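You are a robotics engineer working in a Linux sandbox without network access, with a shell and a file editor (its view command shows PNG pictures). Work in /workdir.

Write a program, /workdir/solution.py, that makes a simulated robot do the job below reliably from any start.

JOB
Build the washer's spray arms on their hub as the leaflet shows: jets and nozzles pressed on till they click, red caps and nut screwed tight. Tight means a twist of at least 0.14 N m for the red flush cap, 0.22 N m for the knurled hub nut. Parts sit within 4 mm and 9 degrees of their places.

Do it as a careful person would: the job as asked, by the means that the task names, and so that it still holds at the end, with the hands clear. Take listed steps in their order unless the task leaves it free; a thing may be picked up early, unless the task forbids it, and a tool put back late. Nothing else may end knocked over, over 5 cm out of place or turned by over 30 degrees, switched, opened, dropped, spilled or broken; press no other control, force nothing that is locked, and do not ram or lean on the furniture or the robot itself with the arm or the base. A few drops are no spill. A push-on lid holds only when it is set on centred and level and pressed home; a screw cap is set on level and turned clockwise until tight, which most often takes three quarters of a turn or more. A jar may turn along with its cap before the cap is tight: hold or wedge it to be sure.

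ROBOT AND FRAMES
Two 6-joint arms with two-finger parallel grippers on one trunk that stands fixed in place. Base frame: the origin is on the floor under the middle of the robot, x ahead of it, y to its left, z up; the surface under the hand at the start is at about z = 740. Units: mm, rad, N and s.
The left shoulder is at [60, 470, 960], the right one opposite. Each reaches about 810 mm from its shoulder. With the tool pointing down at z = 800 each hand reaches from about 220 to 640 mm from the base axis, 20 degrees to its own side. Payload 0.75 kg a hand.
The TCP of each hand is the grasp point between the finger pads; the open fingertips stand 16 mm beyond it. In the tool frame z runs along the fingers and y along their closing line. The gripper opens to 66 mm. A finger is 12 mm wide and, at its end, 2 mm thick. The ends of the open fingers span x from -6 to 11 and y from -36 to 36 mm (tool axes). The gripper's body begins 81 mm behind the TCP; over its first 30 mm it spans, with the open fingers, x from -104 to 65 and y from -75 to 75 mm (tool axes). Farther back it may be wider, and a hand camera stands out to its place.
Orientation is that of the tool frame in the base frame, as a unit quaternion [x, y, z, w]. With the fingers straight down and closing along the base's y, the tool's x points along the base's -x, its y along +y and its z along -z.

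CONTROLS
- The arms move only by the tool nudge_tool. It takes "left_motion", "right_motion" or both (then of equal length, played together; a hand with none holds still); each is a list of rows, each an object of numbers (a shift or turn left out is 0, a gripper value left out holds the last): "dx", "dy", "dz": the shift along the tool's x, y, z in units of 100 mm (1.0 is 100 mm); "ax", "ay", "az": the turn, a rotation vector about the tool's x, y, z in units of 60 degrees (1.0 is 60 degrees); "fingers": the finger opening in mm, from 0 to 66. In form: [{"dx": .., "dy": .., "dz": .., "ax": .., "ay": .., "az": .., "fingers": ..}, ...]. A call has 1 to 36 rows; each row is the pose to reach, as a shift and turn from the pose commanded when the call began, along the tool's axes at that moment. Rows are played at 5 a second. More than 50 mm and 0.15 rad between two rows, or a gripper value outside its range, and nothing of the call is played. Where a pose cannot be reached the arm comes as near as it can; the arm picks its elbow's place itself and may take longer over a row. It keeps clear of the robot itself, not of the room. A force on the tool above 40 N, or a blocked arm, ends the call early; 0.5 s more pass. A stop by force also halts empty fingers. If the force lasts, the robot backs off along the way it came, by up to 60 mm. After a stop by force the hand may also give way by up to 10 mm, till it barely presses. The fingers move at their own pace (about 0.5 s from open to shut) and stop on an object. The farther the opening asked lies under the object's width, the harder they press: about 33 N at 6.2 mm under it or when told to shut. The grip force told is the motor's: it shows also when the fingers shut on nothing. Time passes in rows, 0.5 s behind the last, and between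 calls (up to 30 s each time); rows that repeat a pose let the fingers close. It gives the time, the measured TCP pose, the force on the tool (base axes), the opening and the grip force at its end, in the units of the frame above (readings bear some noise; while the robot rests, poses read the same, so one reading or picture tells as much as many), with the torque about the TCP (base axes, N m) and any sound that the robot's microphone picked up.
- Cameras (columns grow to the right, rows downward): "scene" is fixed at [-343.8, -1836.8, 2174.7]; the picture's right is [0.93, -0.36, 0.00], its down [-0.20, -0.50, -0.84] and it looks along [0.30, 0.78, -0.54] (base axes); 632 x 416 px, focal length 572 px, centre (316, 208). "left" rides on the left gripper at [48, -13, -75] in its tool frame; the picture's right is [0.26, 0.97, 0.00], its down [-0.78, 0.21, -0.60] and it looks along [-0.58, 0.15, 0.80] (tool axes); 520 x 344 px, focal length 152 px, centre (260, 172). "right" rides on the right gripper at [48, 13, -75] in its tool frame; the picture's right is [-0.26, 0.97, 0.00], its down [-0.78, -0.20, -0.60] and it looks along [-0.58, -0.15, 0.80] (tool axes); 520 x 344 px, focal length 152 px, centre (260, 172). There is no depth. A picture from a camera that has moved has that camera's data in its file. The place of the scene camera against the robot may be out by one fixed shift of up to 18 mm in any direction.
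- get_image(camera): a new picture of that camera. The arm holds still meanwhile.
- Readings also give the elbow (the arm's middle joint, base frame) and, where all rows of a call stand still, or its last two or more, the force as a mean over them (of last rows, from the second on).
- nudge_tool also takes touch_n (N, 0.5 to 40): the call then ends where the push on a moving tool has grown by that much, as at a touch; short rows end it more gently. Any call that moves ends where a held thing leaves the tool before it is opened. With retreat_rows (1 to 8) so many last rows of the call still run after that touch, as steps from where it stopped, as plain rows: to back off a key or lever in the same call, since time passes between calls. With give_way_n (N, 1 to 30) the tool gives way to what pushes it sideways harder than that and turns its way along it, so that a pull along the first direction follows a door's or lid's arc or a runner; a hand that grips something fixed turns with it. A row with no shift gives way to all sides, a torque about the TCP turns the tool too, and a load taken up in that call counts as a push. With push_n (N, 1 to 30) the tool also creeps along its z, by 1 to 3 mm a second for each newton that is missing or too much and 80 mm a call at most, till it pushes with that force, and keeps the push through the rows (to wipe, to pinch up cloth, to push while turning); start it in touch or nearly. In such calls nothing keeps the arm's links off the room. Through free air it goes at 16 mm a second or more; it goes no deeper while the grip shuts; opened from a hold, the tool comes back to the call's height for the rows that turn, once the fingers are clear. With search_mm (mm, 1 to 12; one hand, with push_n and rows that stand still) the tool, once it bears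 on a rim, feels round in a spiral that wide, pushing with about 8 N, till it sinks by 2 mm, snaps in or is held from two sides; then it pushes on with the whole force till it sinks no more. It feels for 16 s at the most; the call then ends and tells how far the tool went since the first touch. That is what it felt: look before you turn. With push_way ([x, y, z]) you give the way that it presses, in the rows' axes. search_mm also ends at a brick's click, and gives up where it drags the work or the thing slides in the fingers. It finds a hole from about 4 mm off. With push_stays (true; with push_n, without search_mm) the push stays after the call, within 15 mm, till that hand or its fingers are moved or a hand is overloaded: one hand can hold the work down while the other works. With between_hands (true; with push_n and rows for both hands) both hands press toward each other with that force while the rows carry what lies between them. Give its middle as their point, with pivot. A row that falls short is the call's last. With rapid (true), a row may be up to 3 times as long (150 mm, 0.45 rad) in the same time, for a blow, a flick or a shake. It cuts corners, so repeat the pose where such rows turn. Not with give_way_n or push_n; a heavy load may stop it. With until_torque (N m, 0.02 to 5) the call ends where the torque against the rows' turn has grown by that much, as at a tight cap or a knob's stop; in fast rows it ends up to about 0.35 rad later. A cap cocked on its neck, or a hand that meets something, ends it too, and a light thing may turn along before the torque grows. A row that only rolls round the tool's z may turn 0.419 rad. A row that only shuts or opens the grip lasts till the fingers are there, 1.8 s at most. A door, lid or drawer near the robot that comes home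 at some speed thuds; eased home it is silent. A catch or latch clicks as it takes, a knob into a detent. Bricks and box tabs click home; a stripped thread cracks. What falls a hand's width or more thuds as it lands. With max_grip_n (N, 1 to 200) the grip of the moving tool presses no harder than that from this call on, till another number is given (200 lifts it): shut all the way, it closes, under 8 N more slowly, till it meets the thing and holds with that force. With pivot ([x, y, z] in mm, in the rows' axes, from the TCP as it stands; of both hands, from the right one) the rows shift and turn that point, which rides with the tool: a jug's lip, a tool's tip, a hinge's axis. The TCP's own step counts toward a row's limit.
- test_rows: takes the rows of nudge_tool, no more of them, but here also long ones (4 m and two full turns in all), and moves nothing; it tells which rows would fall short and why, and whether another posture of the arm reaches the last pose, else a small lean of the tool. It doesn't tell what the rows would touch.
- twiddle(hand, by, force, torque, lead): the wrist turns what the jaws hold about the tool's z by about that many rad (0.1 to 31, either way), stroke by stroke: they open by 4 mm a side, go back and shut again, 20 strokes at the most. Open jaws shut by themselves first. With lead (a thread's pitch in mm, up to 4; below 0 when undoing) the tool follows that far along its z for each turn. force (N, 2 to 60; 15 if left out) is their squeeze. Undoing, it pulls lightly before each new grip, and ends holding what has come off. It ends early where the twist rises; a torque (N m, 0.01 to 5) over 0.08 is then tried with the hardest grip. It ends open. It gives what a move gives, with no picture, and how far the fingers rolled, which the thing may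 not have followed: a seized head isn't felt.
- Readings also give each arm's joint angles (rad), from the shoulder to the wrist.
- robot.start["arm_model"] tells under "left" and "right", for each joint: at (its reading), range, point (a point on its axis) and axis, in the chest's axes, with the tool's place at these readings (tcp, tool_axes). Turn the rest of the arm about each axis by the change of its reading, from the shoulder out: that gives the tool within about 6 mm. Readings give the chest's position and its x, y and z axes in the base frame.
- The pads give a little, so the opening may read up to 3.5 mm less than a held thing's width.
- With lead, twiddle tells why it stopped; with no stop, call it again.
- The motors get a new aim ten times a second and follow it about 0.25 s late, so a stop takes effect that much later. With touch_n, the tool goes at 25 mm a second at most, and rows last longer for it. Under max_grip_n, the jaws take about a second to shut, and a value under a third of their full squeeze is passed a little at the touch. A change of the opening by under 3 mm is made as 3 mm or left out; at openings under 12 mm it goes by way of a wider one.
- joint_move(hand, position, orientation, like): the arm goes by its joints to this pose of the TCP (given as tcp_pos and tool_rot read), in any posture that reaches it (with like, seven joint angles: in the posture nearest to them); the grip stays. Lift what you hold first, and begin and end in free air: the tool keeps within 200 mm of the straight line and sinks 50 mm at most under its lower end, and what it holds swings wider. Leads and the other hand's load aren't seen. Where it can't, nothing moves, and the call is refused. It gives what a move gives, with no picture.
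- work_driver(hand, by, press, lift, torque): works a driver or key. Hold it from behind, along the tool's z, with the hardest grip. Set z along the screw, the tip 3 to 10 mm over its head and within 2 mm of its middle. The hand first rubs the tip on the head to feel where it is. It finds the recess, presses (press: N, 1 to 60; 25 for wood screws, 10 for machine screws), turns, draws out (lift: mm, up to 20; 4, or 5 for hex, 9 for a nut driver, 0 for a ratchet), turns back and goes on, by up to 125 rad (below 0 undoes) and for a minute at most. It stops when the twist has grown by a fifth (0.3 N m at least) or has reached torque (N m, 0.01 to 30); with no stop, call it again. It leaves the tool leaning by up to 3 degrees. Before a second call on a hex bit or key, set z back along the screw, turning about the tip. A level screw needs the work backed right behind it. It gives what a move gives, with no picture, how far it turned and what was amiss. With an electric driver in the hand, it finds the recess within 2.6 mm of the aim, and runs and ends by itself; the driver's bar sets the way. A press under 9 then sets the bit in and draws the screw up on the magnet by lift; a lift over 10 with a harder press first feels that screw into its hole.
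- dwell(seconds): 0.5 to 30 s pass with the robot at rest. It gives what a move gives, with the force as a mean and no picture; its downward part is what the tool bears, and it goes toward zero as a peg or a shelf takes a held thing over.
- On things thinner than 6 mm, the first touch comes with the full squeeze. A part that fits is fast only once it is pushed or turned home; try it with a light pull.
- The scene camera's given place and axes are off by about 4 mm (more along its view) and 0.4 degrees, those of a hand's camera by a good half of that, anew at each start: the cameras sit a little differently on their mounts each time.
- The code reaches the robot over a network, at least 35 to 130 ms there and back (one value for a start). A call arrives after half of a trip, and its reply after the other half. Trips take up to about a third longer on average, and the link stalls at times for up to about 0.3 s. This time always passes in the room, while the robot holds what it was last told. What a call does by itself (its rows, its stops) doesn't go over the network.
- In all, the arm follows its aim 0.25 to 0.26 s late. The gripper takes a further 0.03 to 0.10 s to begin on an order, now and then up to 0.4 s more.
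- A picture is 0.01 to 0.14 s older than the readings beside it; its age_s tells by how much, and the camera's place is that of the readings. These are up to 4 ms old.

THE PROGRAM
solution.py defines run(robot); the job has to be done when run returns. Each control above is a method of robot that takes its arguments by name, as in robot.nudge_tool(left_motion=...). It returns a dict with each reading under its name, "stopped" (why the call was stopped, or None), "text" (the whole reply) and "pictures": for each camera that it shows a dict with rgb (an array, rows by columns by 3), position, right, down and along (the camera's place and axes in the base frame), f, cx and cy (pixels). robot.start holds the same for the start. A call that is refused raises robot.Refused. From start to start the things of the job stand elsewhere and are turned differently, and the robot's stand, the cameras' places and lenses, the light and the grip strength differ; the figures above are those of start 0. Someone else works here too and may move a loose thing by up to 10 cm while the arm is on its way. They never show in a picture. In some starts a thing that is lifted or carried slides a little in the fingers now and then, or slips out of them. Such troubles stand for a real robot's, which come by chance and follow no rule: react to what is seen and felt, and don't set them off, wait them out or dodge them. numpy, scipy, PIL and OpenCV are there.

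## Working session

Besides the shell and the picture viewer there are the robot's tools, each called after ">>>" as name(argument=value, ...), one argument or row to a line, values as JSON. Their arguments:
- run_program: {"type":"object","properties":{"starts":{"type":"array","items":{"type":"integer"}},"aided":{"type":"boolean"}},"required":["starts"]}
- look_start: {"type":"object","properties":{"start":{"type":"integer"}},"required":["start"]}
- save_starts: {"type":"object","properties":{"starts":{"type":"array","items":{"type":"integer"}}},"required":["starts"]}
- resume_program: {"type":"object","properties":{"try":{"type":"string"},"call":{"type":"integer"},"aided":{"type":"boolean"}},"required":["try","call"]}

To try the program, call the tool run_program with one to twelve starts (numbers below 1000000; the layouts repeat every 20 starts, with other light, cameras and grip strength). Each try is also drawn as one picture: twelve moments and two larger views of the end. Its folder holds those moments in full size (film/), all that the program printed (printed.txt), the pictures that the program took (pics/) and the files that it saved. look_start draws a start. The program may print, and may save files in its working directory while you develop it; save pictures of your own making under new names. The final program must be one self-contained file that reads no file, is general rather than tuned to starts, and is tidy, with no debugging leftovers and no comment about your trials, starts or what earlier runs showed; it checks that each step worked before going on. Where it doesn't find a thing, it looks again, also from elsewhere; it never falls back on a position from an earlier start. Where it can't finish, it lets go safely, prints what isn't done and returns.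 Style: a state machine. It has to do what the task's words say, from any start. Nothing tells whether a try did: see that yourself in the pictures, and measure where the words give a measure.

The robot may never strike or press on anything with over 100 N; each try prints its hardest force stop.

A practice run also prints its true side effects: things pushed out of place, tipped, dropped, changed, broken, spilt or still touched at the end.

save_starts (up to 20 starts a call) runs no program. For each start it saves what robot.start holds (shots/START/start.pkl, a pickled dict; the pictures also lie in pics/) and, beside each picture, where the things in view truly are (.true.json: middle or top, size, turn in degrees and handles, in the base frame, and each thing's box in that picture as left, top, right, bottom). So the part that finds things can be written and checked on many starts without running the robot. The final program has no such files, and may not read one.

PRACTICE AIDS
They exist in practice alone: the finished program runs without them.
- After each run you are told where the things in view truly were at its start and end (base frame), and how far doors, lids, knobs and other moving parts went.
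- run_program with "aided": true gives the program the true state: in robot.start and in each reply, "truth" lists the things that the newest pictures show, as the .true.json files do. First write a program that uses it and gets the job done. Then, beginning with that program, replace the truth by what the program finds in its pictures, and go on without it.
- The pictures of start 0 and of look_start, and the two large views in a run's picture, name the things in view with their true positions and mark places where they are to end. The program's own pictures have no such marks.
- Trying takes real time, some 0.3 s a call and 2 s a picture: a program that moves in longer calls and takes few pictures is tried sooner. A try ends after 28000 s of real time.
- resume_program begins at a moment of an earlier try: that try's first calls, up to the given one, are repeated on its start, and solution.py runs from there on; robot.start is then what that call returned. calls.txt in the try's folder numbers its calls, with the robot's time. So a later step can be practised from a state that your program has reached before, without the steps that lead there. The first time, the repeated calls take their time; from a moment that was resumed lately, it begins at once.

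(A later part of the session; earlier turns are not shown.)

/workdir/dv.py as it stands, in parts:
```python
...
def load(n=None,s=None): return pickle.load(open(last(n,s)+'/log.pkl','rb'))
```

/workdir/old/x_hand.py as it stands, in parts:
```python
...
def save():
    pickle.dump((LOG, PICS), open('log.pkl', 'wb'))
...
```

>>> run_program(
  starts=[107,108,109,110,111,112,113,114,115,116,117,118],
)

```text
start 107: the program ran to its end; ended at 1909 s after 1210 calls; force stops 0; side effects: none; picture: runs/060_start107/film.png
truly, at the start (base frame, mm): grey wash arm middle [457.0, 342.0, 756.0], turned 0.0 degrees; black rinse arm middle [614.0, -238.0, 752.0], turned 99.0 degrees; green spacer middle [501.0, -6.0, 753.0], turned 165.0 degrees; white thrust ring middle [564.0, 194.0, 744.0], turned 117.0 degrees; white thrust ring middle [595.0, 124.0, 744.0], turned -47.0 degrees; blue jet middle [463.0, 486.0, 749.0], turned 11.0 degrees; blue jet middle [382.0, 103.0, 749.0], turned -6.0 degrees; blue jet middle [368.0, 285.0, 749.0], turned -157.0 degrees; blue jet middle [417.0, 409.0, 749.0], turned 173.0 degrees; red flush cap middle [510.0, 483.0, 748.0], turned -138.0 degrees; red flush cap middle [630.0, 417.0, 748.0], turned 152.0 degrees; yellow nozzle middle [292.0, 194.0, 748.0], turned 131.0 degrees; yellow nozzle middle [341.0, -81.0, 748.0], turned 174.0 degrees; yellow nozzle middle [590.0, 28.0, 748.0], turned 3.0 degrees; yellow nozzle middle [395.0, -114.0, 748.0], turned 102.0 degrees; yellow nozzle middle [399.0, -30.0, 748.0], turned 40.0 degrees
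truly, at the end (base frame, mm): grey wash arm middle [470.0, 100.0, 795.0], turned -90.0 degrees; black rinse arm middle [470.0, 100.0, 841.0], turned -180.0 degrees; white thrust ring middle [470.0, 99.0, 849.0], turned 148.0 degrees; blue jet middle [469.0, 5.0, 812.0], turned 3.0 degrees; blue jet middle [470.0, 50.0, 812.0], turned -64.0 degrees; blue jet middle [471.0, 150.0, 812.0], turned 165.0 degrees; blue jet middle [471.0, 195.0, 812.0], turned 134.0 degrees; red flush cap middle [472.0, 253.0, 811.0], turned -169.0 degrees; red flush cap middle [469.0, -53.0, 811.0], turned 75.0 degrees; yellow nozzle middle [420.0, 100.0, 854.0], turned 107.0 degrees; yellow nozzle middle [560.0, 100.0, 854.0], turned -153.0 degrees; yellow nozzle middle [520.0, 100.0, 854.0], turned -13.0 degrees; yellow nozzle middle [600.0, 100.0, 854.0], turned 129.0 degrees; yellow nozzle middle [380.0, 100.0, 854.0], turned 21.0 degrees; yellow nozzle middle [340.0, 100.0, 853.0], turned 109.0 degrees; knurled hub nut middle [470.0, 100.0, 862.0], turned -30.0 degrees
red cap: it stood on the rim
yellow nozzle: it stood on the rim
yellow nozzle: it did not click
The spray arms are built.

start 108: the program ran to its end; ended at 1982 s after 1242 calls; force stops 0; side effects: none; picture: runs/060_start108/film.png
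truly, at the start (base frame, mm): grey wash arm middle [557.0, 400.0, 756.0], turned -5.0 degrees; black rinse arm middle [603.0, -274.0, 752.0], turned 1.0 degrees; green spacer middle [543.0, 83.0, 753.0], turned -147.0 degrees; white thrust ring middle [595.0, 0.0, 744.0], turned -29.0 degrees; white thrust ring middle [332.0, -15.0, 744.0], turned 179.0 degrees; blue jet middle [342.0, 41.0, 749.0], turned 138.0 degrees; blue jet middle [598.0, 174.0, 749.0], turned -131.0 degrees; blue jet middle [291.0, 102.0, 749.0], turned -169.0 degrees; blue jet middle [427.0, 296.0, 749.0], turned 50.0 degrees; red flush cap middle [458.0, 75.0, 748.0], turned 103.0 degrees; red flush cap middle [508.0, 145.0, 748.0], turned -5.0 degrees; yellow nozzle middle [530.0, -168.0, 748.0], turned 88.0 degrees; yellow nozzle middle [567.0, -121.0, 748.0], turned -42.0 degrees; yellow nozzle middle [455.0, -202.0, 748.0], turned 103.0 degrees; yellow nozzle middle [312.0, -368.0, 748.0], turned -107.0 degrees; yellow nozzle middle [328.0, -231.0, 748.0], turned -89.0 degrees
truly, at the end (base frame, mm): grey wash arm middle [470.0, -50.0, 795.0], turned -91.0 degrees; black rinse arm middle [470.0, -50.0, 841.0], turned 0.0 degrees; white thrust ring middle [469.0, -50.0, 849.0], turned 173.0 degrees; blue jet middle [470.0, -100.0, 812.0], turned 132.0 degrees; blue jet middle [471.0, 0.0, 812.0], turned -152.0 degrees; blue jet middle [472.0, 45.0, 812.0], turned -155.0 degrees; blue jet middle [469.0, -145.0, 812.0], turned -19.0 degrees; red flush cap middle [472.0, 103.0, 811.0], turned 94.0 degrees; red flush cap middle [468.0, -203.0, 811.0], turned -142.0 degrees; yellow nozzle middle [380.0, -49.0, 853.0], turned 116.0 degrees; yellow nozzle middle [560.0, -50.0, 853.0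], turned -97.0 degrees; yellow nozzle middle [340.0, -49.0, 853.0], turned 163.0 degrees; yellow nozzle middle [600.0, -51.0, 853.0], turned -35.0 degrees; red clip middle [400.0, -665.0, 752.0], turned -90.0 degrees; blue stacking post middle [470.0, -670.0, 775.0], turned -90.0 degrees; green divider middle [465.0, -736.0, 776.0], turned 0.0 degrees
wash arm: stopped in row 8 (left hand): the held thing left the tool
yellow nozzle: it did not click
The spray arms are built.

start 109: the program ran to its end; ended at 2219 s after 1334 calls; force stops 0; side effects: none; picture: runs/060_start109/film.png
truly, at the start (base frame, mm): grey wash arm middle [470.0, 245.0, 756.0], turned 0.0 degrees; black rinse arm middle [479.0, -257.0, 752.0], turned 2.0 degrees; green spacer middle [537.0, -165.0, 753.0], turned -24.0 degrees; white thrust ring middle [401.0, 338.0, 744.0], turned -37.0 degrees; white thrust ring middle [532.0, 134.0, 744.0], turned 17.0 degrees; blue jet middle [368.0, 44.0, 749.0], turned -35.0 degrees; blue jet middle [581.0, -63.0, 749.0], turned -140.0 degrees; blue jet middle [585.0, -21.0, 749.0], turned -4.0 degrees; blue jet middle [600.0, 306.0, 749.0], turned -48.0 degrees; red flush cap middle [534.0, 336.0, 748.0], turned 95.0 degrees; red flush cap middle [612.0, 55.0, 748.0], turned 150.0 degrees; yellow nozzle middle [686.0, -277.0, 748.0], turned 33.0 degrees; yellow nozzle middle [453.0, -122.0, 748.0], turned 122.0 degrees; yellow nozzle middle [339.0, -110.0, 748.0], turned -177.0 degrees; yellow nozzle middle [301.0, -47.0, 748.0], turned 55.0 degrees; yellow nozzle middle [476.0, 91.0, 748.0], turned -37.0 degrees
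truly, at the end (base frame, mm): grey wash arm middle [470.0, 0.0, 795.0], turned -90.0 degrees; black rinse arm middle [470.0, 0.0, 841.0], turned -1.0 degrees; green spacer middle [471.0, 0.0, 816.0], turned -73.0 degrees; white thrust ring middle [469.0, 0.0, 849.0], turned -94.0 degrees; blue jet middle [471.0, 50.0, 812.0], turned -28.0 degrees; blue jet middle [470.0, -50.0, 812.0], turned -133.0 degrees; blue jet middle [470.0, -95.0, 812.0], turned -75.0 degrees; blue jet middle [471.0, 95.0, 812.0], turned -47.0 degrees; red flush cap middle [472.0, 153.0, 811.0], turned 71.0 degrees; red flush cap middle [469.0, -153.0, 811.0], turned 54.0 degrees; yellow nozzle middle [520.0, 0.0, 853.0], turned 46.0 degrees; yellow nozzle middle [600.0, -1.0, 854.0], turned -166.0 degrees; yellow nozzle middle [560.0, -1.0, 854.0], turned 158.0 degrees; yellow nozzle middle [420.0, 1.0, 854.0], turned -63.0 degrees; knurled hub nut middle [470.0, 0.0, 862.0], turned 100.0 degrees; red clip middle [400.0, -615.0, 752.0], turned -90.0 degrees
wash arm: it does not go on
red cap: stopped in row 1 (right hand): the held thing left the tool
yellow nozzle: it stood on the rim
The spray arms are built.

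start 110: the program ran to its end; ended at 2109 s after 1251 calls; force stops 0; side effects: none; picture: runs/060_start110/film.png
truly, at the start (base frame, mm): grey wash arm middle [449.0, 92.0, 756.0], turned 2.0 degrees; black rinse arm middle [587.0, -626.0, 752.0], turned -20.0 degrees; green spacer middle [587.0, 28.0, 753.0], turned 5.0 degrees; white thrust ring middle [540.0, -75.0, 744.0], turned 70.0 degrees; white thrust ring middle [585.0, -149.0, 744.0], turned 61.0 degrees; blue jet middle [632.0, -245.0, 749.0], turned 52.0 degrees; blue jet middle [676.0, 98.0, 749.0], turned -29.0 degrees; blue jet middle [575.0, 208.0, 749.0], turned -64.0 degrees; blue jet middle [463.0, 203.0, 749.0], turned 49.0 degrees; red flush cap middle [307.0, 190.0, 748.0], turned 36.0 degrees; red flush cap middle [415.0, 183.0, 748.0], turned 159.0 degrees; yellow nozzle middle [424.0, -348.0, 748.0], turned -163.0 degrees; yellow nozzle middle [459.0, -419.0, 748.0], turned 35.0 degrees; yellow nozzle middle [329.0, -325.0, 748.0], turned -148.0 degrees; yellow nozzle middle [518.0, -313.0, 748.0], turned -51.0 degrees; yellow nozzle middle [384.0, -342.0, 748.0], turned -35.0 degrees
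truly, at the end (base frame, mm): grey wash arm middle [470.0, -200.0, 795.0], turned -90.0 degrees; black rinse arm middle [470.0, -200.0, 841.0], turned 0.0 degrees; green spacer middle [471.0, -200.0, 816.0], turned -80.0 degrees; white thrust ring middle [470.0, -200.0, 849.0], turned -45.0 degrees; blue jet middle [471.0, -105.0, 812.0], turned -50.0 degrees; blue jet middle [470.0, -295.0, 812.0], turned -113.0 degrees; blue jet middle [470.0, -250.0, 812.0], turned 21.0 degrees; red flush cap middle [470.0, -353.0, 811.0], turned -47.0 degrees; red flush cap middle [471.0, -47.0, 811.0], turned -167.0 degrees; yellow nozzle middle [380.0, -201.0, 854.0], turned -114.0 degrees; yellow nozzle middle [420.0, -201.0, 854.0], turned -124.0 degrees; yellow nozzle middle [340.0, -201.0, 853.0], turned -58.0 degrees; knurled hub nut middle [470.0, -200.0, 862.0], turned 113.0 degrees; blue tray middle [460.0, 570.0, 755.0], turned -90.0 degrees; red clip middle [400.0, -815.0, 752.0], turned -90.0 degrees; blue stacking post middle [470.0, -820.0, 775.0], turned -90.0 degrees
The spray arms are built.

start 111: the program ran to its end; ended at 2062 s after 1264 calls; force stops 0; side effects: none; picture: runs/060_start111/film.png
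truly, at the start (base frame, mm): grey wash arm middle [500.0, 247.0, 756.0], turned 3.0 degrees; black rinse arm middle [453.0, -256.0, 752.0], turned 8.0 degrees; green spacer middle [314.0, 39.0, 753.0], turned 44.0 degrees; white thrust ring middle [350.0, 318.0, 744.0], turned 176.0 degrees; white thrust ring middle [504.0, 113.0, 744.0], turned -159.0 degrees; blue jet middle [569.0, 180.0, 749.0], turned 152.0 degrees; blue jet middle [609.0, 127.0, 749.0], turned 117.0 degrees; red flush cap middle [320.0, 422.0, 748.0], turned -43.0 degrees; red flush cap middle [543.0, 339.0, 748.0], turned 162.0 degrees; yellow nozzle middle [484.0, -141.0, 748.0], turned -41.0 degrees; yellow nozzle middle [561.0, -412.0, 748.0], turned 164.0 degrees; yellow nozzle middle [437.0, -189.0, 748.0], turned -2.0 degrees; knurled hub nut middle [381.0, -103.0, 748.0], turned -19.0 degrees
truly, at the end (base frame, mm): grey wash arm middle [470.0, 0.0, 795.0], turned -90.0 degrees; black rinse arm middle [470.0, 0.0, 841.0], turned 0.0 degrees; white thrust ring middle [469.0, 0.0, 849.0], turned -117.0 degrees; blue jet middle [470.0, -95.0, 812.0], turned 156.0 degrees; blue jet middle [471.0, 50.0, 812.0], turned 154.0 degrees; blue jet middle [470.0, -50.0, 812.0], turned 78.0 degrees; blue jet middle [471.0, 95.0, 812.0], turned -81.0 degrees; red flush cap middle [469.0, -153.0, 811.0], turned -121.0 degrees; red flush cap middle [472.0, 153.0, 811.0], turned 137.0 degrees; yellow nozzle middle [420.0, 0.0, 854.0], turned -11.0 degrees; yellow nozzle middle [520.0, 0.0, 853.0], turned -129.0 degrees; yellow nozzle middle [600.0, -1.0, 854.0], turned 2.0 degrees; yellow nozzle middle [560.0, -1.0, 853.0], turned -60.0 degrees; knurled hub nut middle [470.0, 0.0, 862.0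], turned -33.0 degrees; red clip middle [400.0, -615.0, 752.0], turned -90.0 degrees; blue stacking post middle [470.0, -620.0, 775.0], turned -90.0 degrees
yellow nozzle: it stood on the rim
yellow nozzle: it stood on the rim
The spray arms are built.

start 112: the program ran to its end; ended at 2136 s after 1308 calls; force stops 0; side effects: none; picture: runs/060_start112/film.png
truly, at the start (base frame, mm): grey wash arm middle [453.0, 224.0, 756.0], turned -8.0 degrees; black rinse arm middle [470.0, -290.0, 752.0], turned 0.0 degrees; green spacer middle [646.0, -102.0, 753.0], turned -62.0 degrees; white thrust ring middle [455.0, -221.0, 744.0], turned -32.0 degrees; white thrust ring middle [314.0, -22.0, 744.0], turned -47.0 degrees; blue jet middle [423.0, 62.0, 749.0], turned 152.0 degrees; blue jet middle [289.0, 99.0, 749.0], turned 5.0 degrees; blue jet middle [574.0, 146.0, 749.0], turned -144.0 degrees; blue jet middle [372.0, -36.0, 749.0], turned -135.0 degrees; red flush cap middle [494.0, 78.0, 748.0], turned -115.0 degrees; red flush cap middle [439.0, 373.0, 748.0], turned -46.0 degrees; yellow nozzle middle [392.0, -363.0, 748.0], turned 120.0 degrees; yellow nozzle middle [501.0, -133.0, 748.0], turned 89.0 degrees; yellow nozzle middle [422.0, -420.0, 748.0], turned -148.0 degrees; yellow nozzle middle [559.0, -75.0, 748.0], turned -141.0 degrees; yellow nozzle middle [299.0, -136.0, 748.0], turned 83.0 degrees
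truly, at the end (base frame, mm): grey wash arm middle [470.0, -50.0, 795.0], turned -90.0 degrees; black rinse arm middle [470.0, -50.0, 841.0], turned 0.0 degrees; green spacer middle [470.0, -50.0, 816.0], turned -18.0 degrees; white thrust ring middle [469.0, -51.0, 849.0], turned -35.0 degrees; blue jet middle [471.0, 45.0, 812.0], turned 110.0 degrees; blue jet middle [470.0, -100.0, 812.0], turned -8.0 degrees; blue jet middle [470.0, -145.0, 812.0], turned 128.0 degrees; blue jet middle [470.0, 0.0, 812.0], turned -125.0 degrees; red flush cap middle [469.0, -203.0, 811.0], turned -104.0 degrees; red flush cap middle [471.0, 103.0, 811.0], turned -73.0 degrees; yellow nozzle middle [600.0, -50.0, 854.0], turned 122.0 degrees; yellow nozzle middle [340.0, -50.0, 853.0], turned 103.0 degrees; yellow nozzle middle [420.0, -50.0, 854.0], turned -107.0 degrees; yellow nozzle middle [560.0, -50.0, 853.0], turned -75.0 degrees; yellow nozzle middle [520.0, -50.0, 853.0], turned 116.0 degrees; yellow nozzle middle [380.0, -50.0, 853.0], turned 134.0 degrees
blue jet: the blue jet is not where it was
The spray arms are built.

start 113: the program ran to its end; ended at 2094 s after 1335 calls; force stops 0; side effects: none; picture: runs/060_start113/film.png
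truly, at the start (base frame, mm): grey wash arm middle [449.0, 150.0, 756.0], turned -2.0 degrees; black rinse arm middle [394.0, -351.0, 752.0], turned -91.0 degrees; green spacer middle [562.0, -214.0, 753.0], turned -83.0 degrees; white thrust ring middle [283.0, 58.0, 744.0], turned 171.0 degrees; white thrust ring middle [359.0, -105.0, 744.0], turned -5.0 degrees; blue jet middle [495.0, 55.0, 749.0], turned 173.0 degrees; blue jet middle [588.0, 230.0, 749.0], turned -152.0 degrees; blue jet middle [541.0, 271.0, 749.0], turned 6.0 degrees; blue jet middle [448.0, 64.0, 749.0], turned -16.0 degrees; red flush cap middle [389.0, 384.0, 748.0], turned 136.0 degrees; yellow nozzle middle [306.0, -409.0, 748.0], turned -16.0 degrees; knurled hub nut middle [584.0, -48.0, 748.0], turned 147.0 degrees
truly, at the end (base frame, mm): grey wash arm middle [470.0, -100.0, 795.0], turned -90.0 degrees; black rinse arm middle [470.0, -100.0, 841.0], turned -180.0 degrees; green spacer middle [471.0, -100.0, 816.0], turned -52.0 degrees; white thrust ring middle [470.0, -100.0, 849.0], turned -13.0 degrees; blue jet middle [470.0, -195.0, 812.0], turned -55.0 degrees; blue jet middle [470.0, -150.0, 812.0], turned 54.0 degrees; red flush cap middle [471.0, 53.0, 811.0], turned 173.0 degrees; red flush cap middle [470.0, -253.0, 811.0], turned 52.0 degrees; yellow nozzle middle [340.0, -100.0, 853.0], turned 43.0 degrees; knurled hub nut middle [470.0, -100.0, 862.0], turned -145.0 degrees; red clip middle [400.0, -715.0, 752.0], turned -90.0 degrees; blue tray middle [460.0, 670.0, 755.0], turned -90.0 degrees; blue stacking post middle [470.0, -720.0, 775.0], turned -90.0 degrees; blue stacking post middle [540.0, -720.0, 775.0], turned -90.0 degrees; green divider middle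 [465.0, -786.0, 776.0], turned 0.0 degrees; divider stand middle [465.0, -840.0, 753.0], turned -90.0 degrees
yellow nozzle: it did not click
The spray arms are built.

start 114: the program ran to its end; ended at 2000 s after 1194 calls; force stops 0; side effects: none; picture: runs/060_start114/film.png
truly, at the start (base frame, mm): grey wash arm middle [486.0, 248.0, 756.0], turned -1.0 degrees; black rinse arm middle [487.0, -233.0, 752.0], turned 10.0 degrees; green spacer middle [575.0, -1.0, 753.0], turned 55.0 degrees; white thrust ring middle [418.0, 176.0, 744.0], turned 90.0 degrees; white thrust ring middle [601.0, -138.0, 744.0], turned 93.0 degrees; blue jet middle [581.0, 168.0, 749.0], turned 113.0 degrees; blue jet middle [382.0, 350.0, 749.0], turned -33.0 degrees; blue jet middle [537.0, 134.0, 749.0], turned -2.0 degrees; blue jet middle [570.0, 319.0, 749.0], turned -11.0 degrees; red flush cap middle [335.0, 46.0, 748.0], turned 176.0 degrees; red flush cap middle [621.0, 336.0, 748.0], turned 153.0 degrees; yellow nozzle middle [298.0, -323.0, 748.0], turned 66.0 degrees; yellow nozzle middle [489.0, -363.0, 748.0], turned -18.0 degrees; yellow nozzle middle [585.0, -336.0, 748.0], turned 56.0 degrees; knurled hub nut middle [371.0, -89.0, 748.0], turned 44.0 degrees
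truly, at the end (base frame, mm): grey wash arm middle [470.0, 0.0, 795.0], turned -90.0 degrees; black rinse arm middle [470.0, 0.0, 841.0], turned 0.0 degrees; white thrust ring middle [469.0, 0.0, 849.0], turned 59.0 degrees; blue jet middle [471.0, 50.0, 812.0], turned 97.0 degrees; blue jet middle [471.0, 95.0, 812.0], turned -58.0 degrees; blue jet middle [470.0, -95.0, 812.0], turned 54.0 degrees; blue jet middle [470.0, -50.0, 812.0], turned -95.0 degrees; red flush cap middle [472.0, 153.0, 811.0], turned -168.0 degrees; red flush cap middle [469.0, -153.0, 811.0], turned 86.0 degrees; yellow nozzle middle [419.0, -1.0, 854.0], turned 30.0 degrees; yellow nozzle middle [600.0, 0.0, 854.0], turned 20.0 degrees; yellow nozzle middle [380.0, -1.0, 853.0], turned 77.0 degrees; yellow nozzle middle [519.0, 0.0, 854.0], turned 44.0 degrees; yellow nozzle middle [340.0, -1.0, 853.0], turned 146.0 degrees; yellow nozzle middle [560.0, 0.0, 854.0], turned 25.0 degrees; knurled hub nut middle [383.0, -79.0, 758.0], turned 81.0 degrees
wash arm: it meets something above its seat
wash arm: it is not seen sitting home
yellow nozzle: it did not click
yellow nozzle: it did not click
hub nut: stopped in row 7 (right hand): the held thing left the tool
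hub nut: the hub nut has toppled, and no hand can stand it up
hub nut: it was not found again
hub nut: the hub nut has toppled, and no hand can stand it up
hub nut: it was not found again
hub nut: it was not found again
hub nut: the hub nut has toppled, and no hand can stand it up
hub nut: the hub nut has toppled, and no hand can stand it up
hub nut: the hub nut has toppled, and no hand can stand it up
hub nut: the hub nut has toppled, and no hand can stand it up
Not done: hub nut

start 115: the program ran to its end; ended at 1541 s after 923 calls; force stops 14, the hardest at 48 N; side effects: none; picture: runs/060_start115/film.png
truly, at the start (base frame, mm): grey wash arm middle [520.0, 245.0, 756.0], turned 0.0 degrees; black rinse arm middle [360.0, -339.0, 752.0], turned -84.0 degrees; green spacer middle [507.0, -337.0, 753.0], turned 144.0 degrees; white thrust ring middle [433.0, 63.0, 744.0], turned -113.0 degrees; white thrust ring middle [432.0, 336.0, 744.0], turned 114.0 degrees; blue jet middle [693.0, 438.0, 749.0], turned 81.0 degrees; blue jet middle [515.0, 184.0, 749.0], turned -25.0 degrees; blue jet middle [531.0, 331.0, 749.0], turned -62.0 degrees; blue jet middle [363.0, 156.0, 749.0], turned -142.0 degrees; red flush cap middle [472.0, 440.0, 748.0], turned 81.0 degrees; yellow nozzle middle [388.0, -154.0, 748.0], turned 83.0 degrees; yellow nozzle middle [400.0, -41.0, 748.0], turned 13.0 degrees; yellow nozzle middle [515.0, -228.0, 748.0], turned 124.0 degrees; yellow nozzle middle [515.0, -178.0, 748.0], turned -23.0 degrees; yellow nozzle middle [513.0, -139.0, 748.0], turned 120.0 degrees; knurled hub nut middle [618.0, -297.0, 748.0], turned -27.0 degrees
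truly, at the end (base frame, mm): grey wash arm middle [520.0, 0.0, 795.0], turned -92.0 degrees; black rinse arm middle [520.0, 0.0, 841.0], turned 180.0 degrees; green spacer middle [520.0, 0.0, 816.0], turned -143.0 degrees; white thrust ring middle [520.0, 1.0, 774.0], turned -91.0 degrees; blue jet middle [522.0, 50.0, 812.0], turned 41.0 degrees; blue jet middle [519.0, -50.0, 812.0], turned -39.0 degrees; blue jet middle [517.0, -95.0, 812.0], turned -165.0 degrees; red flush cap middle [525.0, 153.0, 811.0], turned 48.0 degrees; red flush cap middle [516.0, -153.0, 811.0], turned 116.0 degrees; yellow nozzle middle [319.0, 16.0, 748.0], turned -92.0 degrees; knurled hub nut middle [618.0, -297.0, 748.0], turned -27.0 degrees; red clip middle [450.0, -615.0, 752.0], turned -90.0 degrees; blue stacking post middle [520.0, -620.0, 775.0], turned -90.0 degrees; green divider middle [515.0, -686.0, 776.0], turned 0.0 degrees; blue stacking post middle [590.0, -620.0, 775.0], turned -90.0 degrees; divider stand middle [515.0, -740.0, 753.0], turned -90.0 degrees
red cap: it stood on the rim
yellow nozzle: the yellow nozzle is not where it was
yellow nozzle: stopped in row 7 (left hand): the force on the tool passed its limit at 40 N (the readings are from after the stop)
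yellow nozzle: stopped in row 5 (left hand): the force on the tool passed its limit at 40 N (the readings are from after the stop)
yellow nozzle: stopped in row 5 (left hand): the force on the tool passed its limit at 40 N (the readings are from after the stop)
yellow nozzle: stopped in row 5 (left hand): the force on the tool passed its limit at 40 N (the readings are from after the stop)
yellow nozzle: stopped in row 5 (left hand): the force on the tool passed its limit at 42 N (the readings are from after the stop)
yellow nozzle: stopped in row 5 (left hand): the force on the tool passed its limit at 45 N (the readings are from after the stop)
yellow nozzle: stopped in row 5 (left hand): the force on the tool passed its limit at 41 N (the readings are from after the stop)
yellow nozzle: stopped in row 5 (left hand): the force on the tool passed its limit at 40 N (the readings are from after the stop)
yellow nozzle: stopped in row 5 (left hand): the force on the tool passed its limit at 48 N (the readings are from after the stop)
yellow nozzle: stopped in row 5 (left hand): the force on the tool passed its limit at 45 N (the readings are from after the stop)
yellow nozzle: stopped in row 5 (left hand): the force on the tool passed its limit at 48 N (the readings are from after the stop)
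yellow nozzle: stopped in row 5 (left hand): the force on the tool passed its limit at 47 N (the readings are from after the stop)
yellow nozzle: stopped in row 5 (left hand): the force on the tool passed its limit at 46 N (the readings are from after the stop)
yellow nozzle: stopped in row 5 (left hand): the force on the tool passed its limit at 40 N (the readings are from after the stop)
Not done: yellow nozzle, white ring, hub nut

start 116: the program ran to its end; ended at 2090 s after 1300 calls; force stops 0; side effects: none; picture: runs/060_start116/film.png
truly, at the start (base frame, mm): grey wash arm middle [512.0, 200.0, 756.0], turned 1.0 degrees; black rinse arm middle [444.0, -225.0, 752.0], turned -7.0 degrees; green spacer middle [467.0, -339.0, 753.0], turned -111.0 degrees; white thrust ring middle [441.0, 118.0, 744.0], turned 132.0 degrees; white thrust ring middle [343.0, 290.0, 744.0], turned -8.0 degrees; blue jet middle [585.0, 92.0, 749.0], turned -1.0 degrees; blue jet middle [621.0, 272.0, 749.0], turned -107.0 degrees; blue jet middle [350.0, 105.0, 749.0], turned -43.0 degrees; red flush cap middle [290.0, 418.0, 748.0], turned 78.0 degrees; red flush cap middle [431.0, 284.0, 748.0], turned 127.0 degrees; yellow nozzle middle [526.0, -110.0, 748.0], turned -33.0 degrees; yellow nozzle middle [312.0, -80.0, 748.0], turned 171.0 degrees; yellow nozzle middle [561.0, -12.0, 748.0], turned -12.0 degrees; yellow nozzle middle [301.0, 29.0, 748.0], turned -53.0 degrees; yellow nozzle middle [287.0, -396.0, 748.0], turned -90.0 degrees; knurled hub nut middle [483.0, -421.0, 748.0], turned -26.0 degrees
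truly, at the end (base frame, mm): grey wash arm middle [470.0, 0.0, 795.0], turned -90.0 degrees; black rinse arm middle [470.0, 0.0, 841.0], turned -1.0 degrees; white thrust ring middle [470.0, 0.0, 849.0], turned -54.0 degrees; blue jet middle [469.0, -95.0, 812.0], turned 146.0 degrees; blue jet middle [470.0, -50.0, 812.0], turned -25.0 degrees; blue jet middle [471.0, 95.0, 812.0], turned -130.0 degrees; blue jet middle [471.0, 50.0, 812.0], turned -36.0 degrees; red flush cap middle [469.0, -153.0, 811.0], turned -11.0 degrees; red flush cap middle [471.0, 153.0, 811.0], turned 118.0 degrees; yellow nozzle middle [600.0, -1.0, 854.0], turned 153.0 degrees; yellow nozzle middle [560.0, 0.0, 853.0], turned -35.0 degrees; yellow nozzle middle [520.0, 0.0, 854.0], turned 68.0 degrees; yellow nozzle middle [420.0, 1.0, 853.0], turned -60.0 degrees; knurled hub nut middle [470.0, 0.0, 862.0], turned 36.0 degrees; red clip middle [400.0, -615.0, 752.0], turned -90.0 degrees; blue stacking post middle [470.0, -620.0, 775.0], turned -90.0 degrees
yellow nozzle: it stood on the rim
The spray arms are built.

start 117: the program ran to its end; ended at 2163 s after 1330 calls; force stops 0; side effects: none; picture: runs/060_start117/film.png
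truly, at the start (base frame, mm): grey wash arm middle [506.0, 331.0, 756.0], turned 8.0 degrees; black rinse arm middle [431.0, -178.0, 752.0], turned 1.0 degrees; green spacer middle [369.0, 23.0, 753.0], turned 82.0 degrees; white thrust ring middle [601.0, 12.0, 744.0], turned -55.0 degrees; white thrust ring middle [489.0, -104.0, 744.0], turned -108.0 degrees; blue jet middle [443.0, 461.0, 749.0], turned 109.0 degrees; blue jet middle [406.0, 213.0, 749.0], turned -9.0 degrees; blue jet middle [541.0, 165.0, 749.0], turned 24.0 degrees; blue jet middle [587.0, 182.0, 749.0], turned 111.0 degrees; red flush cap middle [497.0, 244.0, 748.0], turned -27.0 degrees; red flush cap middle [315.0, 487.0, 748.0], turned 86.0 degrees; yellow nozzle middle [672.0, -246.0, 748.0], turned 59.0 degrees; yellow nozzle middle [529.0, -54.0, 748.0], turned 84.0 degrees; yellow nozzle middle [440.0, -294.0, 748.0], turned 2.0 degrees; yellow nozzle middle [505.0, -373.0, 748.0], turned -53.0 degrees; yellow nozzle middle [575.0, -60.0, 748.0], turned -54.0 degrees
truly, at the end (base frame, mm): grey wash arm middle [470.0, 50.0, 795.0], turned -90.0 degrees; black rinse arm middle [470.0, 50.0, 841.0], turned 179.0 degrees; green spacer middle [470.0, 50.0, 816.0], turned 76.0 degrees; white thrust ring middle [470.0, 50.0, 849.0], turned -15.0 degrees; blue jet middle [470.0, 100.0, 812.0], turned 36.0 degrees; blue jet middle [470.0, 145.0, 812.0], turned -42.0 degrees; blue jet middle [470.0, -45.0, 812.0], turned 86.0 degrees; blue jet middle [470.0, 0.0, 812.0], turned 46.0 degrees; red flush cap middle [470.0, -103.0, 811.0], turned 7.0 degrees; red flush cap middle [471.0, 203.0, 811.0], turned 48.0 degrees; yellow nozzle middle [420.0, 51.0, 854.0], turned 96.0 degrees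; yellow nozzle middle [520.0, 50.0, 854.0], turned 126.0 degrees; yellow nozzle middle [600.0, 49.0, 854.0], turned 22.0 degrees; yellow nozzle middle [560.0, 49.0, 854.0], turned -22.0 degrees; knurled hub nut middle [470.0, 50.0, 862.0], turned -159.0 degrees; red clip middle [400.0, -565.0, 752.0], turned -90.0 degrees
blue jet: it stood on the rim
blue jet: it stood on the rim
rinse arm: left hand out of reach, approached as far as the arm can
yellow nozzle: it stood on the rim
The spray arms are built.

start 118: the program ran to its end; ended at 1963 s after 1253 calls; force stops 0; side effects: none; picture: runs/060_start118/film.png
truly, at the start (base frame, mm): grey wash arm middle [548.0, 318.0, 756.0], turned -1.0 degrees; black rinse arm middle [580.0, -216.0, 752.0], turned 13.0 degrees; green spacer middle [387.0, -46.0, 753.0], turned -170.0 degrees; white thrust ring middle [711.0, 229.0, 744.0], turned -101.0 degrees; white thrust ring middle [368.0, 75.0, 744.0], turned -95.0 degrees; blue jet middle [653.0, 125.0, 749.0], turned 141.0 degrees; blue jet middle [367.0, 418.0, 749.0], turned 61.0 degrees; red flush cap middle [388.0, 233.0, 748.0], turned -22.0 degrees; red flush cap middle [450.0, 479.0, 748.0], turned 6.0 degrees; yellow nozzle middle [347.0, -254.0, 748.0], turned 13.0 degrees; yellow nozzle middle [723.0, -310.0, 748.0], turned -43.0 degrees; yellow nozzle middle [459.0, -119.0, 748.0], turned 143.0 degrees; yellow nozzle middle [648.0, -50.0, 748.0], turned 157.0 degrees; yellow nozzle middle [611.0, -370.0, 748.0], turned 34.0 degrees; knurled hub nut middle [454.0, 201.0, 748.0], turned 32.0 degrees
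truly, at the end (base frame, mm): grey wash arm middle [520.0, 50.0, 795.0], turned -90.0 degrees; black rinse arm middle [520.0, 50.0, 841.0], turned -179.0 degrees; green spacer middle [520.0, 50.0, 816.0], turned -166.0 degrees; white thrust ring middle [520.0, 50.0, 849.0], turned -76.0 degrees; blue jet middle [521.0, -45.0, 812.0], turned 101.0 degrees; blue jet middle [520.0, 145.0, 812.0], turned 21.0 degrees; blue jet middle [521.0, 0.0, 812.0], turned 106.0 degrees; blue jet middle [520.0, 100.0, 812.0], turned -142.0 degrees; red flush cap middle [522.0, -103.0, 811.0], turned -63.0 degrees; red flush cap middle [519.0, 203.0, 811.0], turned -25.0 degrees; yellow nozzle middle [610.0, 51.0, 853.0], turned 35.0 degrees; yellow nozzle middle [470.0, 49.0, 854.0], turned -5.0 degrees; yellow nozzle middle [650.0, 52.0, 854.0], turned 164.0 degrees; yellow nozzle middle [570.0, 51.0, 854.0], turned 121.0 degrees; knurled hub nut middle [520.0, 50.0, 862.0], turned -27.0 degrees; red clip middle [450.0, -565.0, 752.0], turned -90.0 degrees
wash arm: it is not seen sitting home
blue jet: it stood on the rim
The spray arms are built.
```

```bash
cd /workdir && ls runs/060_start115 runs/060_start115/film && ls runs/060_start115/pics | tail -30 | tr '\n' ' ' && grep -n -i "stop" runs/060_start115/calls.txt | head -5 | cut -c1-400; tail -5 runs/060_start115/calls.txt | cut -c1-300
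```

```text
runs/060_start115:
calls.txt
film
film.png
pics
printed.txt
solution.py

runs/060_start115/film:
00_0s.png
01_40s.png
02_97s.png
03_147s.png
04_256s.png
05_359s.png
06_553s.png
07_759s.png
08_938s.png
09_1099s.png
10_1362s.png
11_1541s.png
874_right.json 874_right.png 876_right.json 876_right.png 878_right.json 878_right.png 880_right.json 880_right.png 882_right.json 882_right.png 884_right.json 884_right.png 893_right.json 893_right.png 895_right.json 895_right.png 908_right.json 908_right.png 910_right.json 910_right.png 912_right.json 912_right.png 921_right.json 921_right.png 923_right.json 923_right.png 937_right.json 937_right.png 941_left.json 941_left.png 919 1530.4 s nudge_tool
920 1531.8 s nudge_tool
921 1533.2 s nudge_tool
922 1534.0 s joint_move
923 1541.4 s nudge_tool
```

View /workdir/runs/060_start115/film.png

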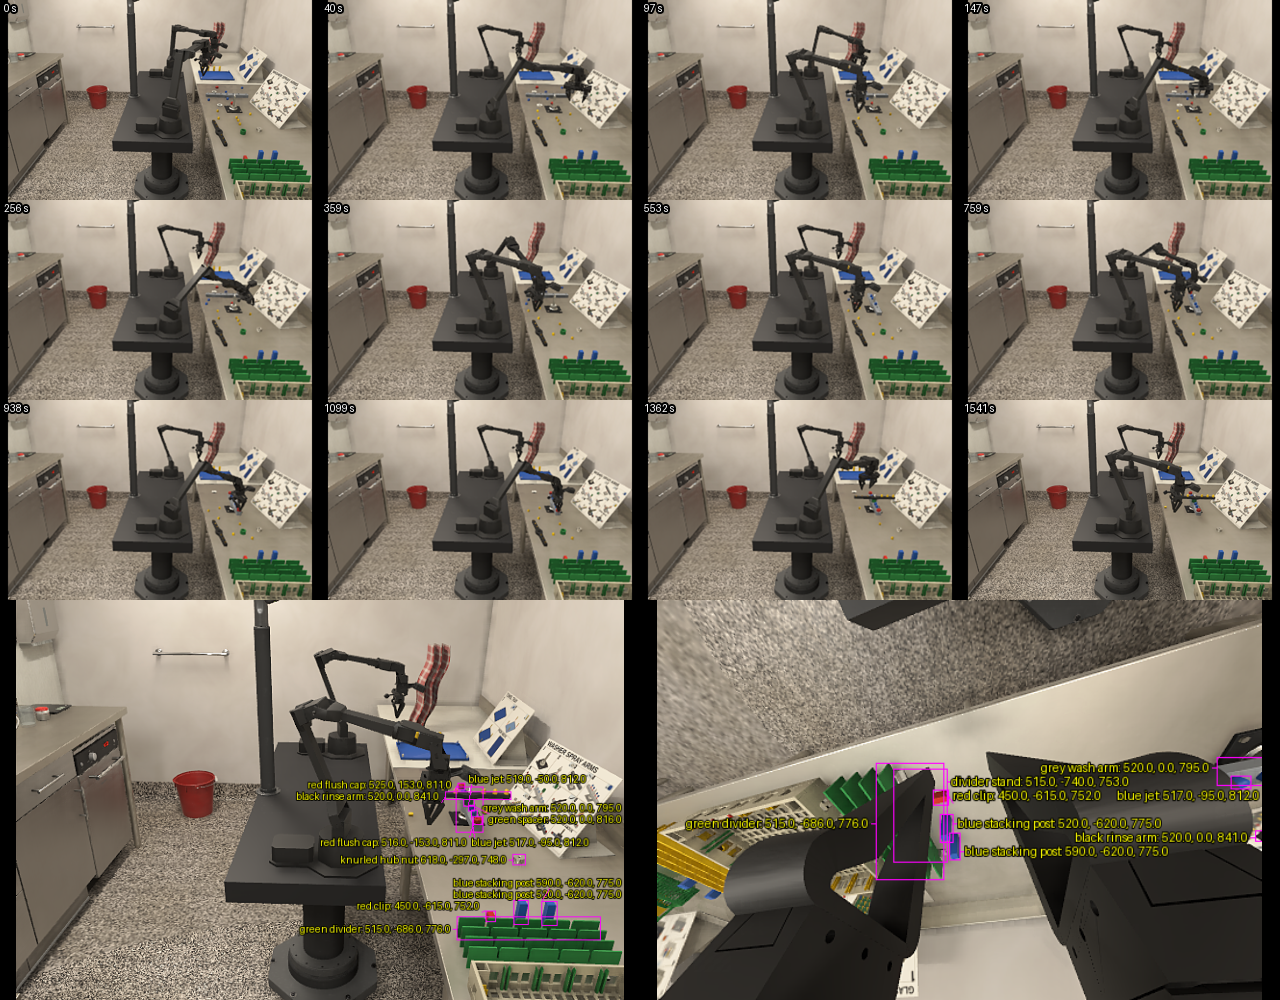

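```bash
cd /workdir && sed -n '835,923p' runs/060_start115/calls.txt | awk '{printf "%s %s %s | ", $1,$2,substr($4,1,6)}'; echo; python3 - <<'EOF'
import json,glob,numpy as np
fs=sorted(glob.glob('runs/060_start115/pics/*.json'),key=lambda f:int(f.split('/')[-1].split('_')[0]))
print(len(fs))
for f in fs[-18:]:
    j=json.load(open(f)); print(f.split('/')[-1],{k:(np.round(v,2).tolist() if not isinstance(v,str) else v) for k,v in j.items() if k in('position','along','time_s')})
print(j.keys())
EOF
cat src/a_kin.py | sed -n 20,130p
```

```text
835 1402.2 nudge_ | 836 1402.3 get_im | 837 1403.7 nudge_ | 838 1405.5 nudge_ | 839 1407.8 nudge_ | 840 1409.0 nudge_ | 841 1410.2 nudge_ | 842 1411.4 nudge_ | 843 1412.5 nudge_ | 844 1413.7 nudge_ | 845 1415.1 nudge_ | 846 1415.9 nudge_ | 847 1417.2 nudge_ | 848 1418.8 nudge_ | 849 1418.9 get_im | 850 1424.0 nudge_ | 851 1424.0 get_im | 852 1426.0 nudge_ | 853 1426.1 get_im | 854 1427.9 nudge_ | 855 1429.0 nudge_ | 856 1430.8 nudge_ | 857 1432.6 nudge_ | 858 1433.4 nudge_ | 859 1434.6 nudge_ | 860 1439.8 nudge_ | 861 1439.8 get_im | 862 1441.4 nudge_ | 863 1441.5 get_im | 864 1442.7 nudge_ | 865 1444.5 nudge_ | 866 1446.2 nudge_ | 867 1448.0 nudge_ | 868 1450.4 nudge_ | 869 1451.6 nudge_ | 870 1452.8 nudge_ | 871 1453.9 nudge_ | 872 1455.1 nudge_ | 873 1456.3 nudge_ | 874 1457.1 nudge_ | 875 1458.4 nudge_ | 876 1460.0 nudge_ | 877 1460.1 get_im | 878 1468.7 nudge_ | 879 1476.6 nudge_ | 880 1478.1 nudge_ | 881 1478.2 get_im | 882 1480.4 nudge_ | 883 1481.6 nudge_ | 884 1483.4 nudge_ | 885 1485.1 nudge_ | 886 1486.9 nudge_ | 887 1488.7 nudge_ | 888 1489.5 nudge_ | 889 1490.7 nudge_ | 890 1492.8 nudge_ | 891 1493.8 nudge_ | 892 1495.3 nudge_ | 893 1496.3 nudge_ | 894 1497.8 nudge_ | 895 1498.8 nudge_ | 896 1500.2 nudge_ | 897 1501.2 nudge_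 | 898 1502.6 nudge_ | 899 1503.6 nudge_ | 900 1505.3 nudge_ | 901 1506.2 nudge_ | 902 1508.1 nudge_ | 903 1509.1 nudge_ | 904 1510.9 nudge_ | 905 1511.9 nudge_ | 906 1513.8 nudge_ | 907 1514.7 nudge_ | 908 1516.7 nudge_ | 909 1517.6 nudge_ | 910 1519.1 nudge_ | 911 1520.1 nudge_ | 912 1521.8 nudge_ | 913 1522.7 nudge_ | 914 1524.2 nudge_ | 915 1525.2 nudge_ | 916 1526.8 nudge_ | 917 1527.6 joint_ | 918 1529.4 nudge_ | 919 1530.4 nudge_ | 920 1531.8 nudge_ | 921 1533.2 nudge_ | 922 1534.0 joint_ | 923 1541.4 nudge_ | 
158
864_right.json {'position': [360.3, -111.2, 882.3], 'along': [0.46, 0.7, -0.54]}
869_right.json {'position': [361.4, -153.3, 1008.7], 'along': [0.4, 0.64, -0.66]}
872_right.json {'position': [455.0, -146.8, 1008.0], 'along': [-0.26, 0.73, -0.63]}
874_right.json {'position': [298.9, -84.1, 1006.6], 'along': [0.76, 0.06, -0.64]}
876_right.json {'position': [386.8, -92.4, 953.5], 'along': [0.44, 0.78, -0.44]}
878_right.json {'position': [476.3, -86.5, 955.8], 'along': [-0.34, 0.84, -0.41]}
880_right.json {'position': [330.5, -31.6, 953.0], 'along': [0.89, 0.12, -0.43]}
882_right.json {'position': [440.3, -238.7, 878.2], 'along': [0.84, 0.01, -0.54]}
884_right.json {'position': [442.0, -237.9, 840.9], 'along': [0.85, 0.01, -0.53]}
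893_right.json {'position': [415.5, -50.4, 968.9], 'along': [0.66, 0.52, -0.54]}
895_right.json {'position': [414.6, -51.6, 938.7], 'along': [0.66, 0.52, -0.54]}
908_right.json {'position': [416.2, -53.5, 946.1], 'along': [0.66, 0.52, -0.54]}
910_right.json {'position': [483.7, -399.8, 896.6], 'along': [0.72, -0.05, -0.7]}
912_right.json {'position': [485.0, -398.6, 855.7], 'along': [0.72, -0.05, -0.7]}
921_right.json {'position': [386.6, -45.7, 983.5], 'along': [0.55, 0.46, -0.7]}
923_right.json {'position': [387.1, -45.5, 957.8], 'along': [0.57, 0.46, -0.68]}
937_right.json {'position': [386.4, -46.9, 960.6], 'along': [0.56, 0.46, -0.69]}
941_left.json {'position': [324.1, 6.1, 804.3], 'along': [1.0, 0.02, -0.04]}
dict_keys(['position', 'right', 'down', 'along', 'f', 'cx', 'cy', 'age_s'])


# ---------------------------------------------------------------- arm model

UPPER_ARM = np.array([59.55, 0.0, 300.0])
FOREARM = 300.0
WRIST_TO_TCP = 199.8


def rot_x(a):
    c, s = math.cos(a), math.sin(a)
    return np.array([[1, 0, 0], [0, c, -s], [0, s, c]])


def rot_y(a):
    c, s = math.cos(a), math.sin(a)
    return np.array([[c, 0, s], [0, 1, 0], [-s, 0, c]])


def rot_z(a):
    c, s = math.cos(a), math.sin(a)
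    return np.array([[c, -s, 0], [s, c, 0], [0, 0, 1]])


def from_rotvec(v):
    return cv2.Rodrigues(np.asarray(v, float))[0]


def to_rotvec(R):
    return Rotation.from_matrix(R).as_rotvec()


def wrap(angle, period=2 * math.pi):
    return (angle + period / 2) % period - period / 2


def norm(v):
    return float(np.linalg.norm(v))


def tool_axes(yaw, tilt):
    """Fingers down, then swung up by tilt toward the heading yaw; the jaws close level."""
    return rot_z(yaw) @ rot_y(math.pi - tilt)


def yaw_tilt(R):
    yaw = math.atan2(-R[0, 1], R[1, 1])
    return yaw, math.atan2(R[0, 2] * math.cos(yaw) + R[1, 2] * math.sin(yaw), -R[2, 2])


def shoulder(side):
    return np.array([60.0, 470.0 * side, 960.0])


def chain(side, q):
    """The TCP's pose, and each joint's axis with a point on it."""
    R0 = rot_z(-side * q[0])
    R1 = R0 @ rot_y(q[1])
    R2 = R1 @ rot_y(q[2])
    R3 = R2 @ rot_z(-side * q[3])
    R = R3 @ rot_y(q[4]) @ rot_z(-side * q[5])
    base = shoulder(side)
    elbow = base + R1 @ UPPER_ARM
    wrist = elbow + R2[:, 2] * FOREARM
    axes = np.array([-side * UP, R0[:, 1], R0[:, 1], -side * R2[:, 2], R3[:, 1], -side * R[:, 2]])
    return wrist + R[:, 2] * WRIST_TO_TCP, R, axes, np.array([base, base, elbow, wrist, wrist, wrist])


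def forward(side, q):
    return chain(side, q)[:2]


def inverse(side, p, R, roll=0.0):
    """Joint angles for a pose, elbow up and forearm rolled nearest to roll; None out of reach."""
    w = p - R[:, 2] * WRIST_TO_TCP - shoulder(side)
    upper, bend = norm(UPPER_ARM), math.atan2(UPPER_ARM[0], UPPER_ARM[2])
    c = (w @ w - upper ** 2 - FOREARM ** 2) / (2 * upper * FOREARM)
    if abs(c) > 1:
        return None
    e, heading = math.acos(c), math.atan2(w[1], w[0])
    q1 = (math.atan2(math.hypot(w[0], w[1]), w[2]) - bend
          - math.atan2(FOREARM * math.sin(e), upper + FOREARM * math.cos(e)))
    M = (rot_z(heading) @ rot_y(q1 + e + bend)).T @ R
    q3 = roll + wrap(-side * math.atan2(M[1, 2], M[0, 2]) - roll, math.pi)
    M = rot_z(side * q3) @ M
    return np.array([-side * heading, q1, e + bend, q3, math.atan2(M[0, 2], M[2, 2]),
                     -side * math.atan2(M[1, 0], M[1, 1])])


def jacobian(side, q, point=None):
    """Rows 0-2: mm that a point of the tool moves per rad; rows 3-5: the tool's turn."""
    p, _, axes, points = chain(side, q)
    return np.vstack([np.cross(axes, (p if point is None else point) - points).T, axes.T])


def gravity_torque(side, q):
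    _, R, axes, points = chain(side, q)
    torque = np.zeros(6)
    for last, kg, centre in ((1, 0.8, (points[1] + points[2]) / 2), (2, 0.8, (points[2] + points[3]) / 2),
                             (5, 1.0, points[3] + 80 * R[:, 2])):
        arm = (centre - points[:last + 1]) / 1000
        torque[:last + 1] += 9.81 * kg * (axes[:last + 1, 1] * arm[:, 0] - axes[:last + 1, 0] * arm[:, 1])
    return torque


def fit_angles(side, q, p, R, lever):
    """Sharpens the coarse joint readings by a finer reading of the tool's pose."""
    p0, R0 = forward(side, q)
    J = jacobian(side, q) * np.array([1, 1, 1, lever, lever, lever])[:, None]
    miss = np.r_[p - p0, to_rotvec(R @ R0.T) * lever]
    return q + np.linalg.solve(J.T @ J + 60.0 ** 2 * np.eye(6), J.T @ miss)
```

```bash
cd /workdir && python3 - <<'EOF'
from PIL import Image
import glob,json
d='runs/060_start115/pics/'
fs=['864_right','869_right','880_right','921_right','937_right','941_left']
im=Image.new('RGB',(1560,688))
for i,f in enumerate(fs): im.paste(Image.open(d+f+'.png'),(520*(i%3),344*(i//3)))
im.save('/tmp/m.png')
print(json.load(open(d+'941_left.json')))
import os
print([os.path.basename(f) for f in sorted(glob.glob(d+'*.png'))][:8])
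EOF
grep -c get_image runs/060_start115/calls.txt; grep get_image runs/060_start115/calls.txt | tail -22 | awk '{printf "%s@%s ",$1,$2}'
```

```text
{'position': [324.1, 6.1, 804.3], 'right': [-0.0233, 0.9722, -0.2332], 'down': [0.0322, 0.2338, 0.9717], 'along': [0.9992, 0.0151, -0.0367], 'f': 152.4, 'cx': 260.0, 'cy': 172.0, 'age_s': 0.043}
['000_left.png', '000_right.png', '000_scene.png', '009_right.png', '011_right.png', '014_right.png', '016_right.png', '019_right.png']
155
783@1318.7 790@1332.2 792@1333.9 804@1349.0 806@1353.4 811@1359.1 813@1362.0 815@1366.9 817@1370.4 819@1374.3 821@1379.5 823@1383.8 825@1385.9 834@1400.6 836@1402.3 849@1418.9 851@1424.0 853@1426.1 861@1439.8 863@1441.5 877@1460.1 881@1478.2 
```

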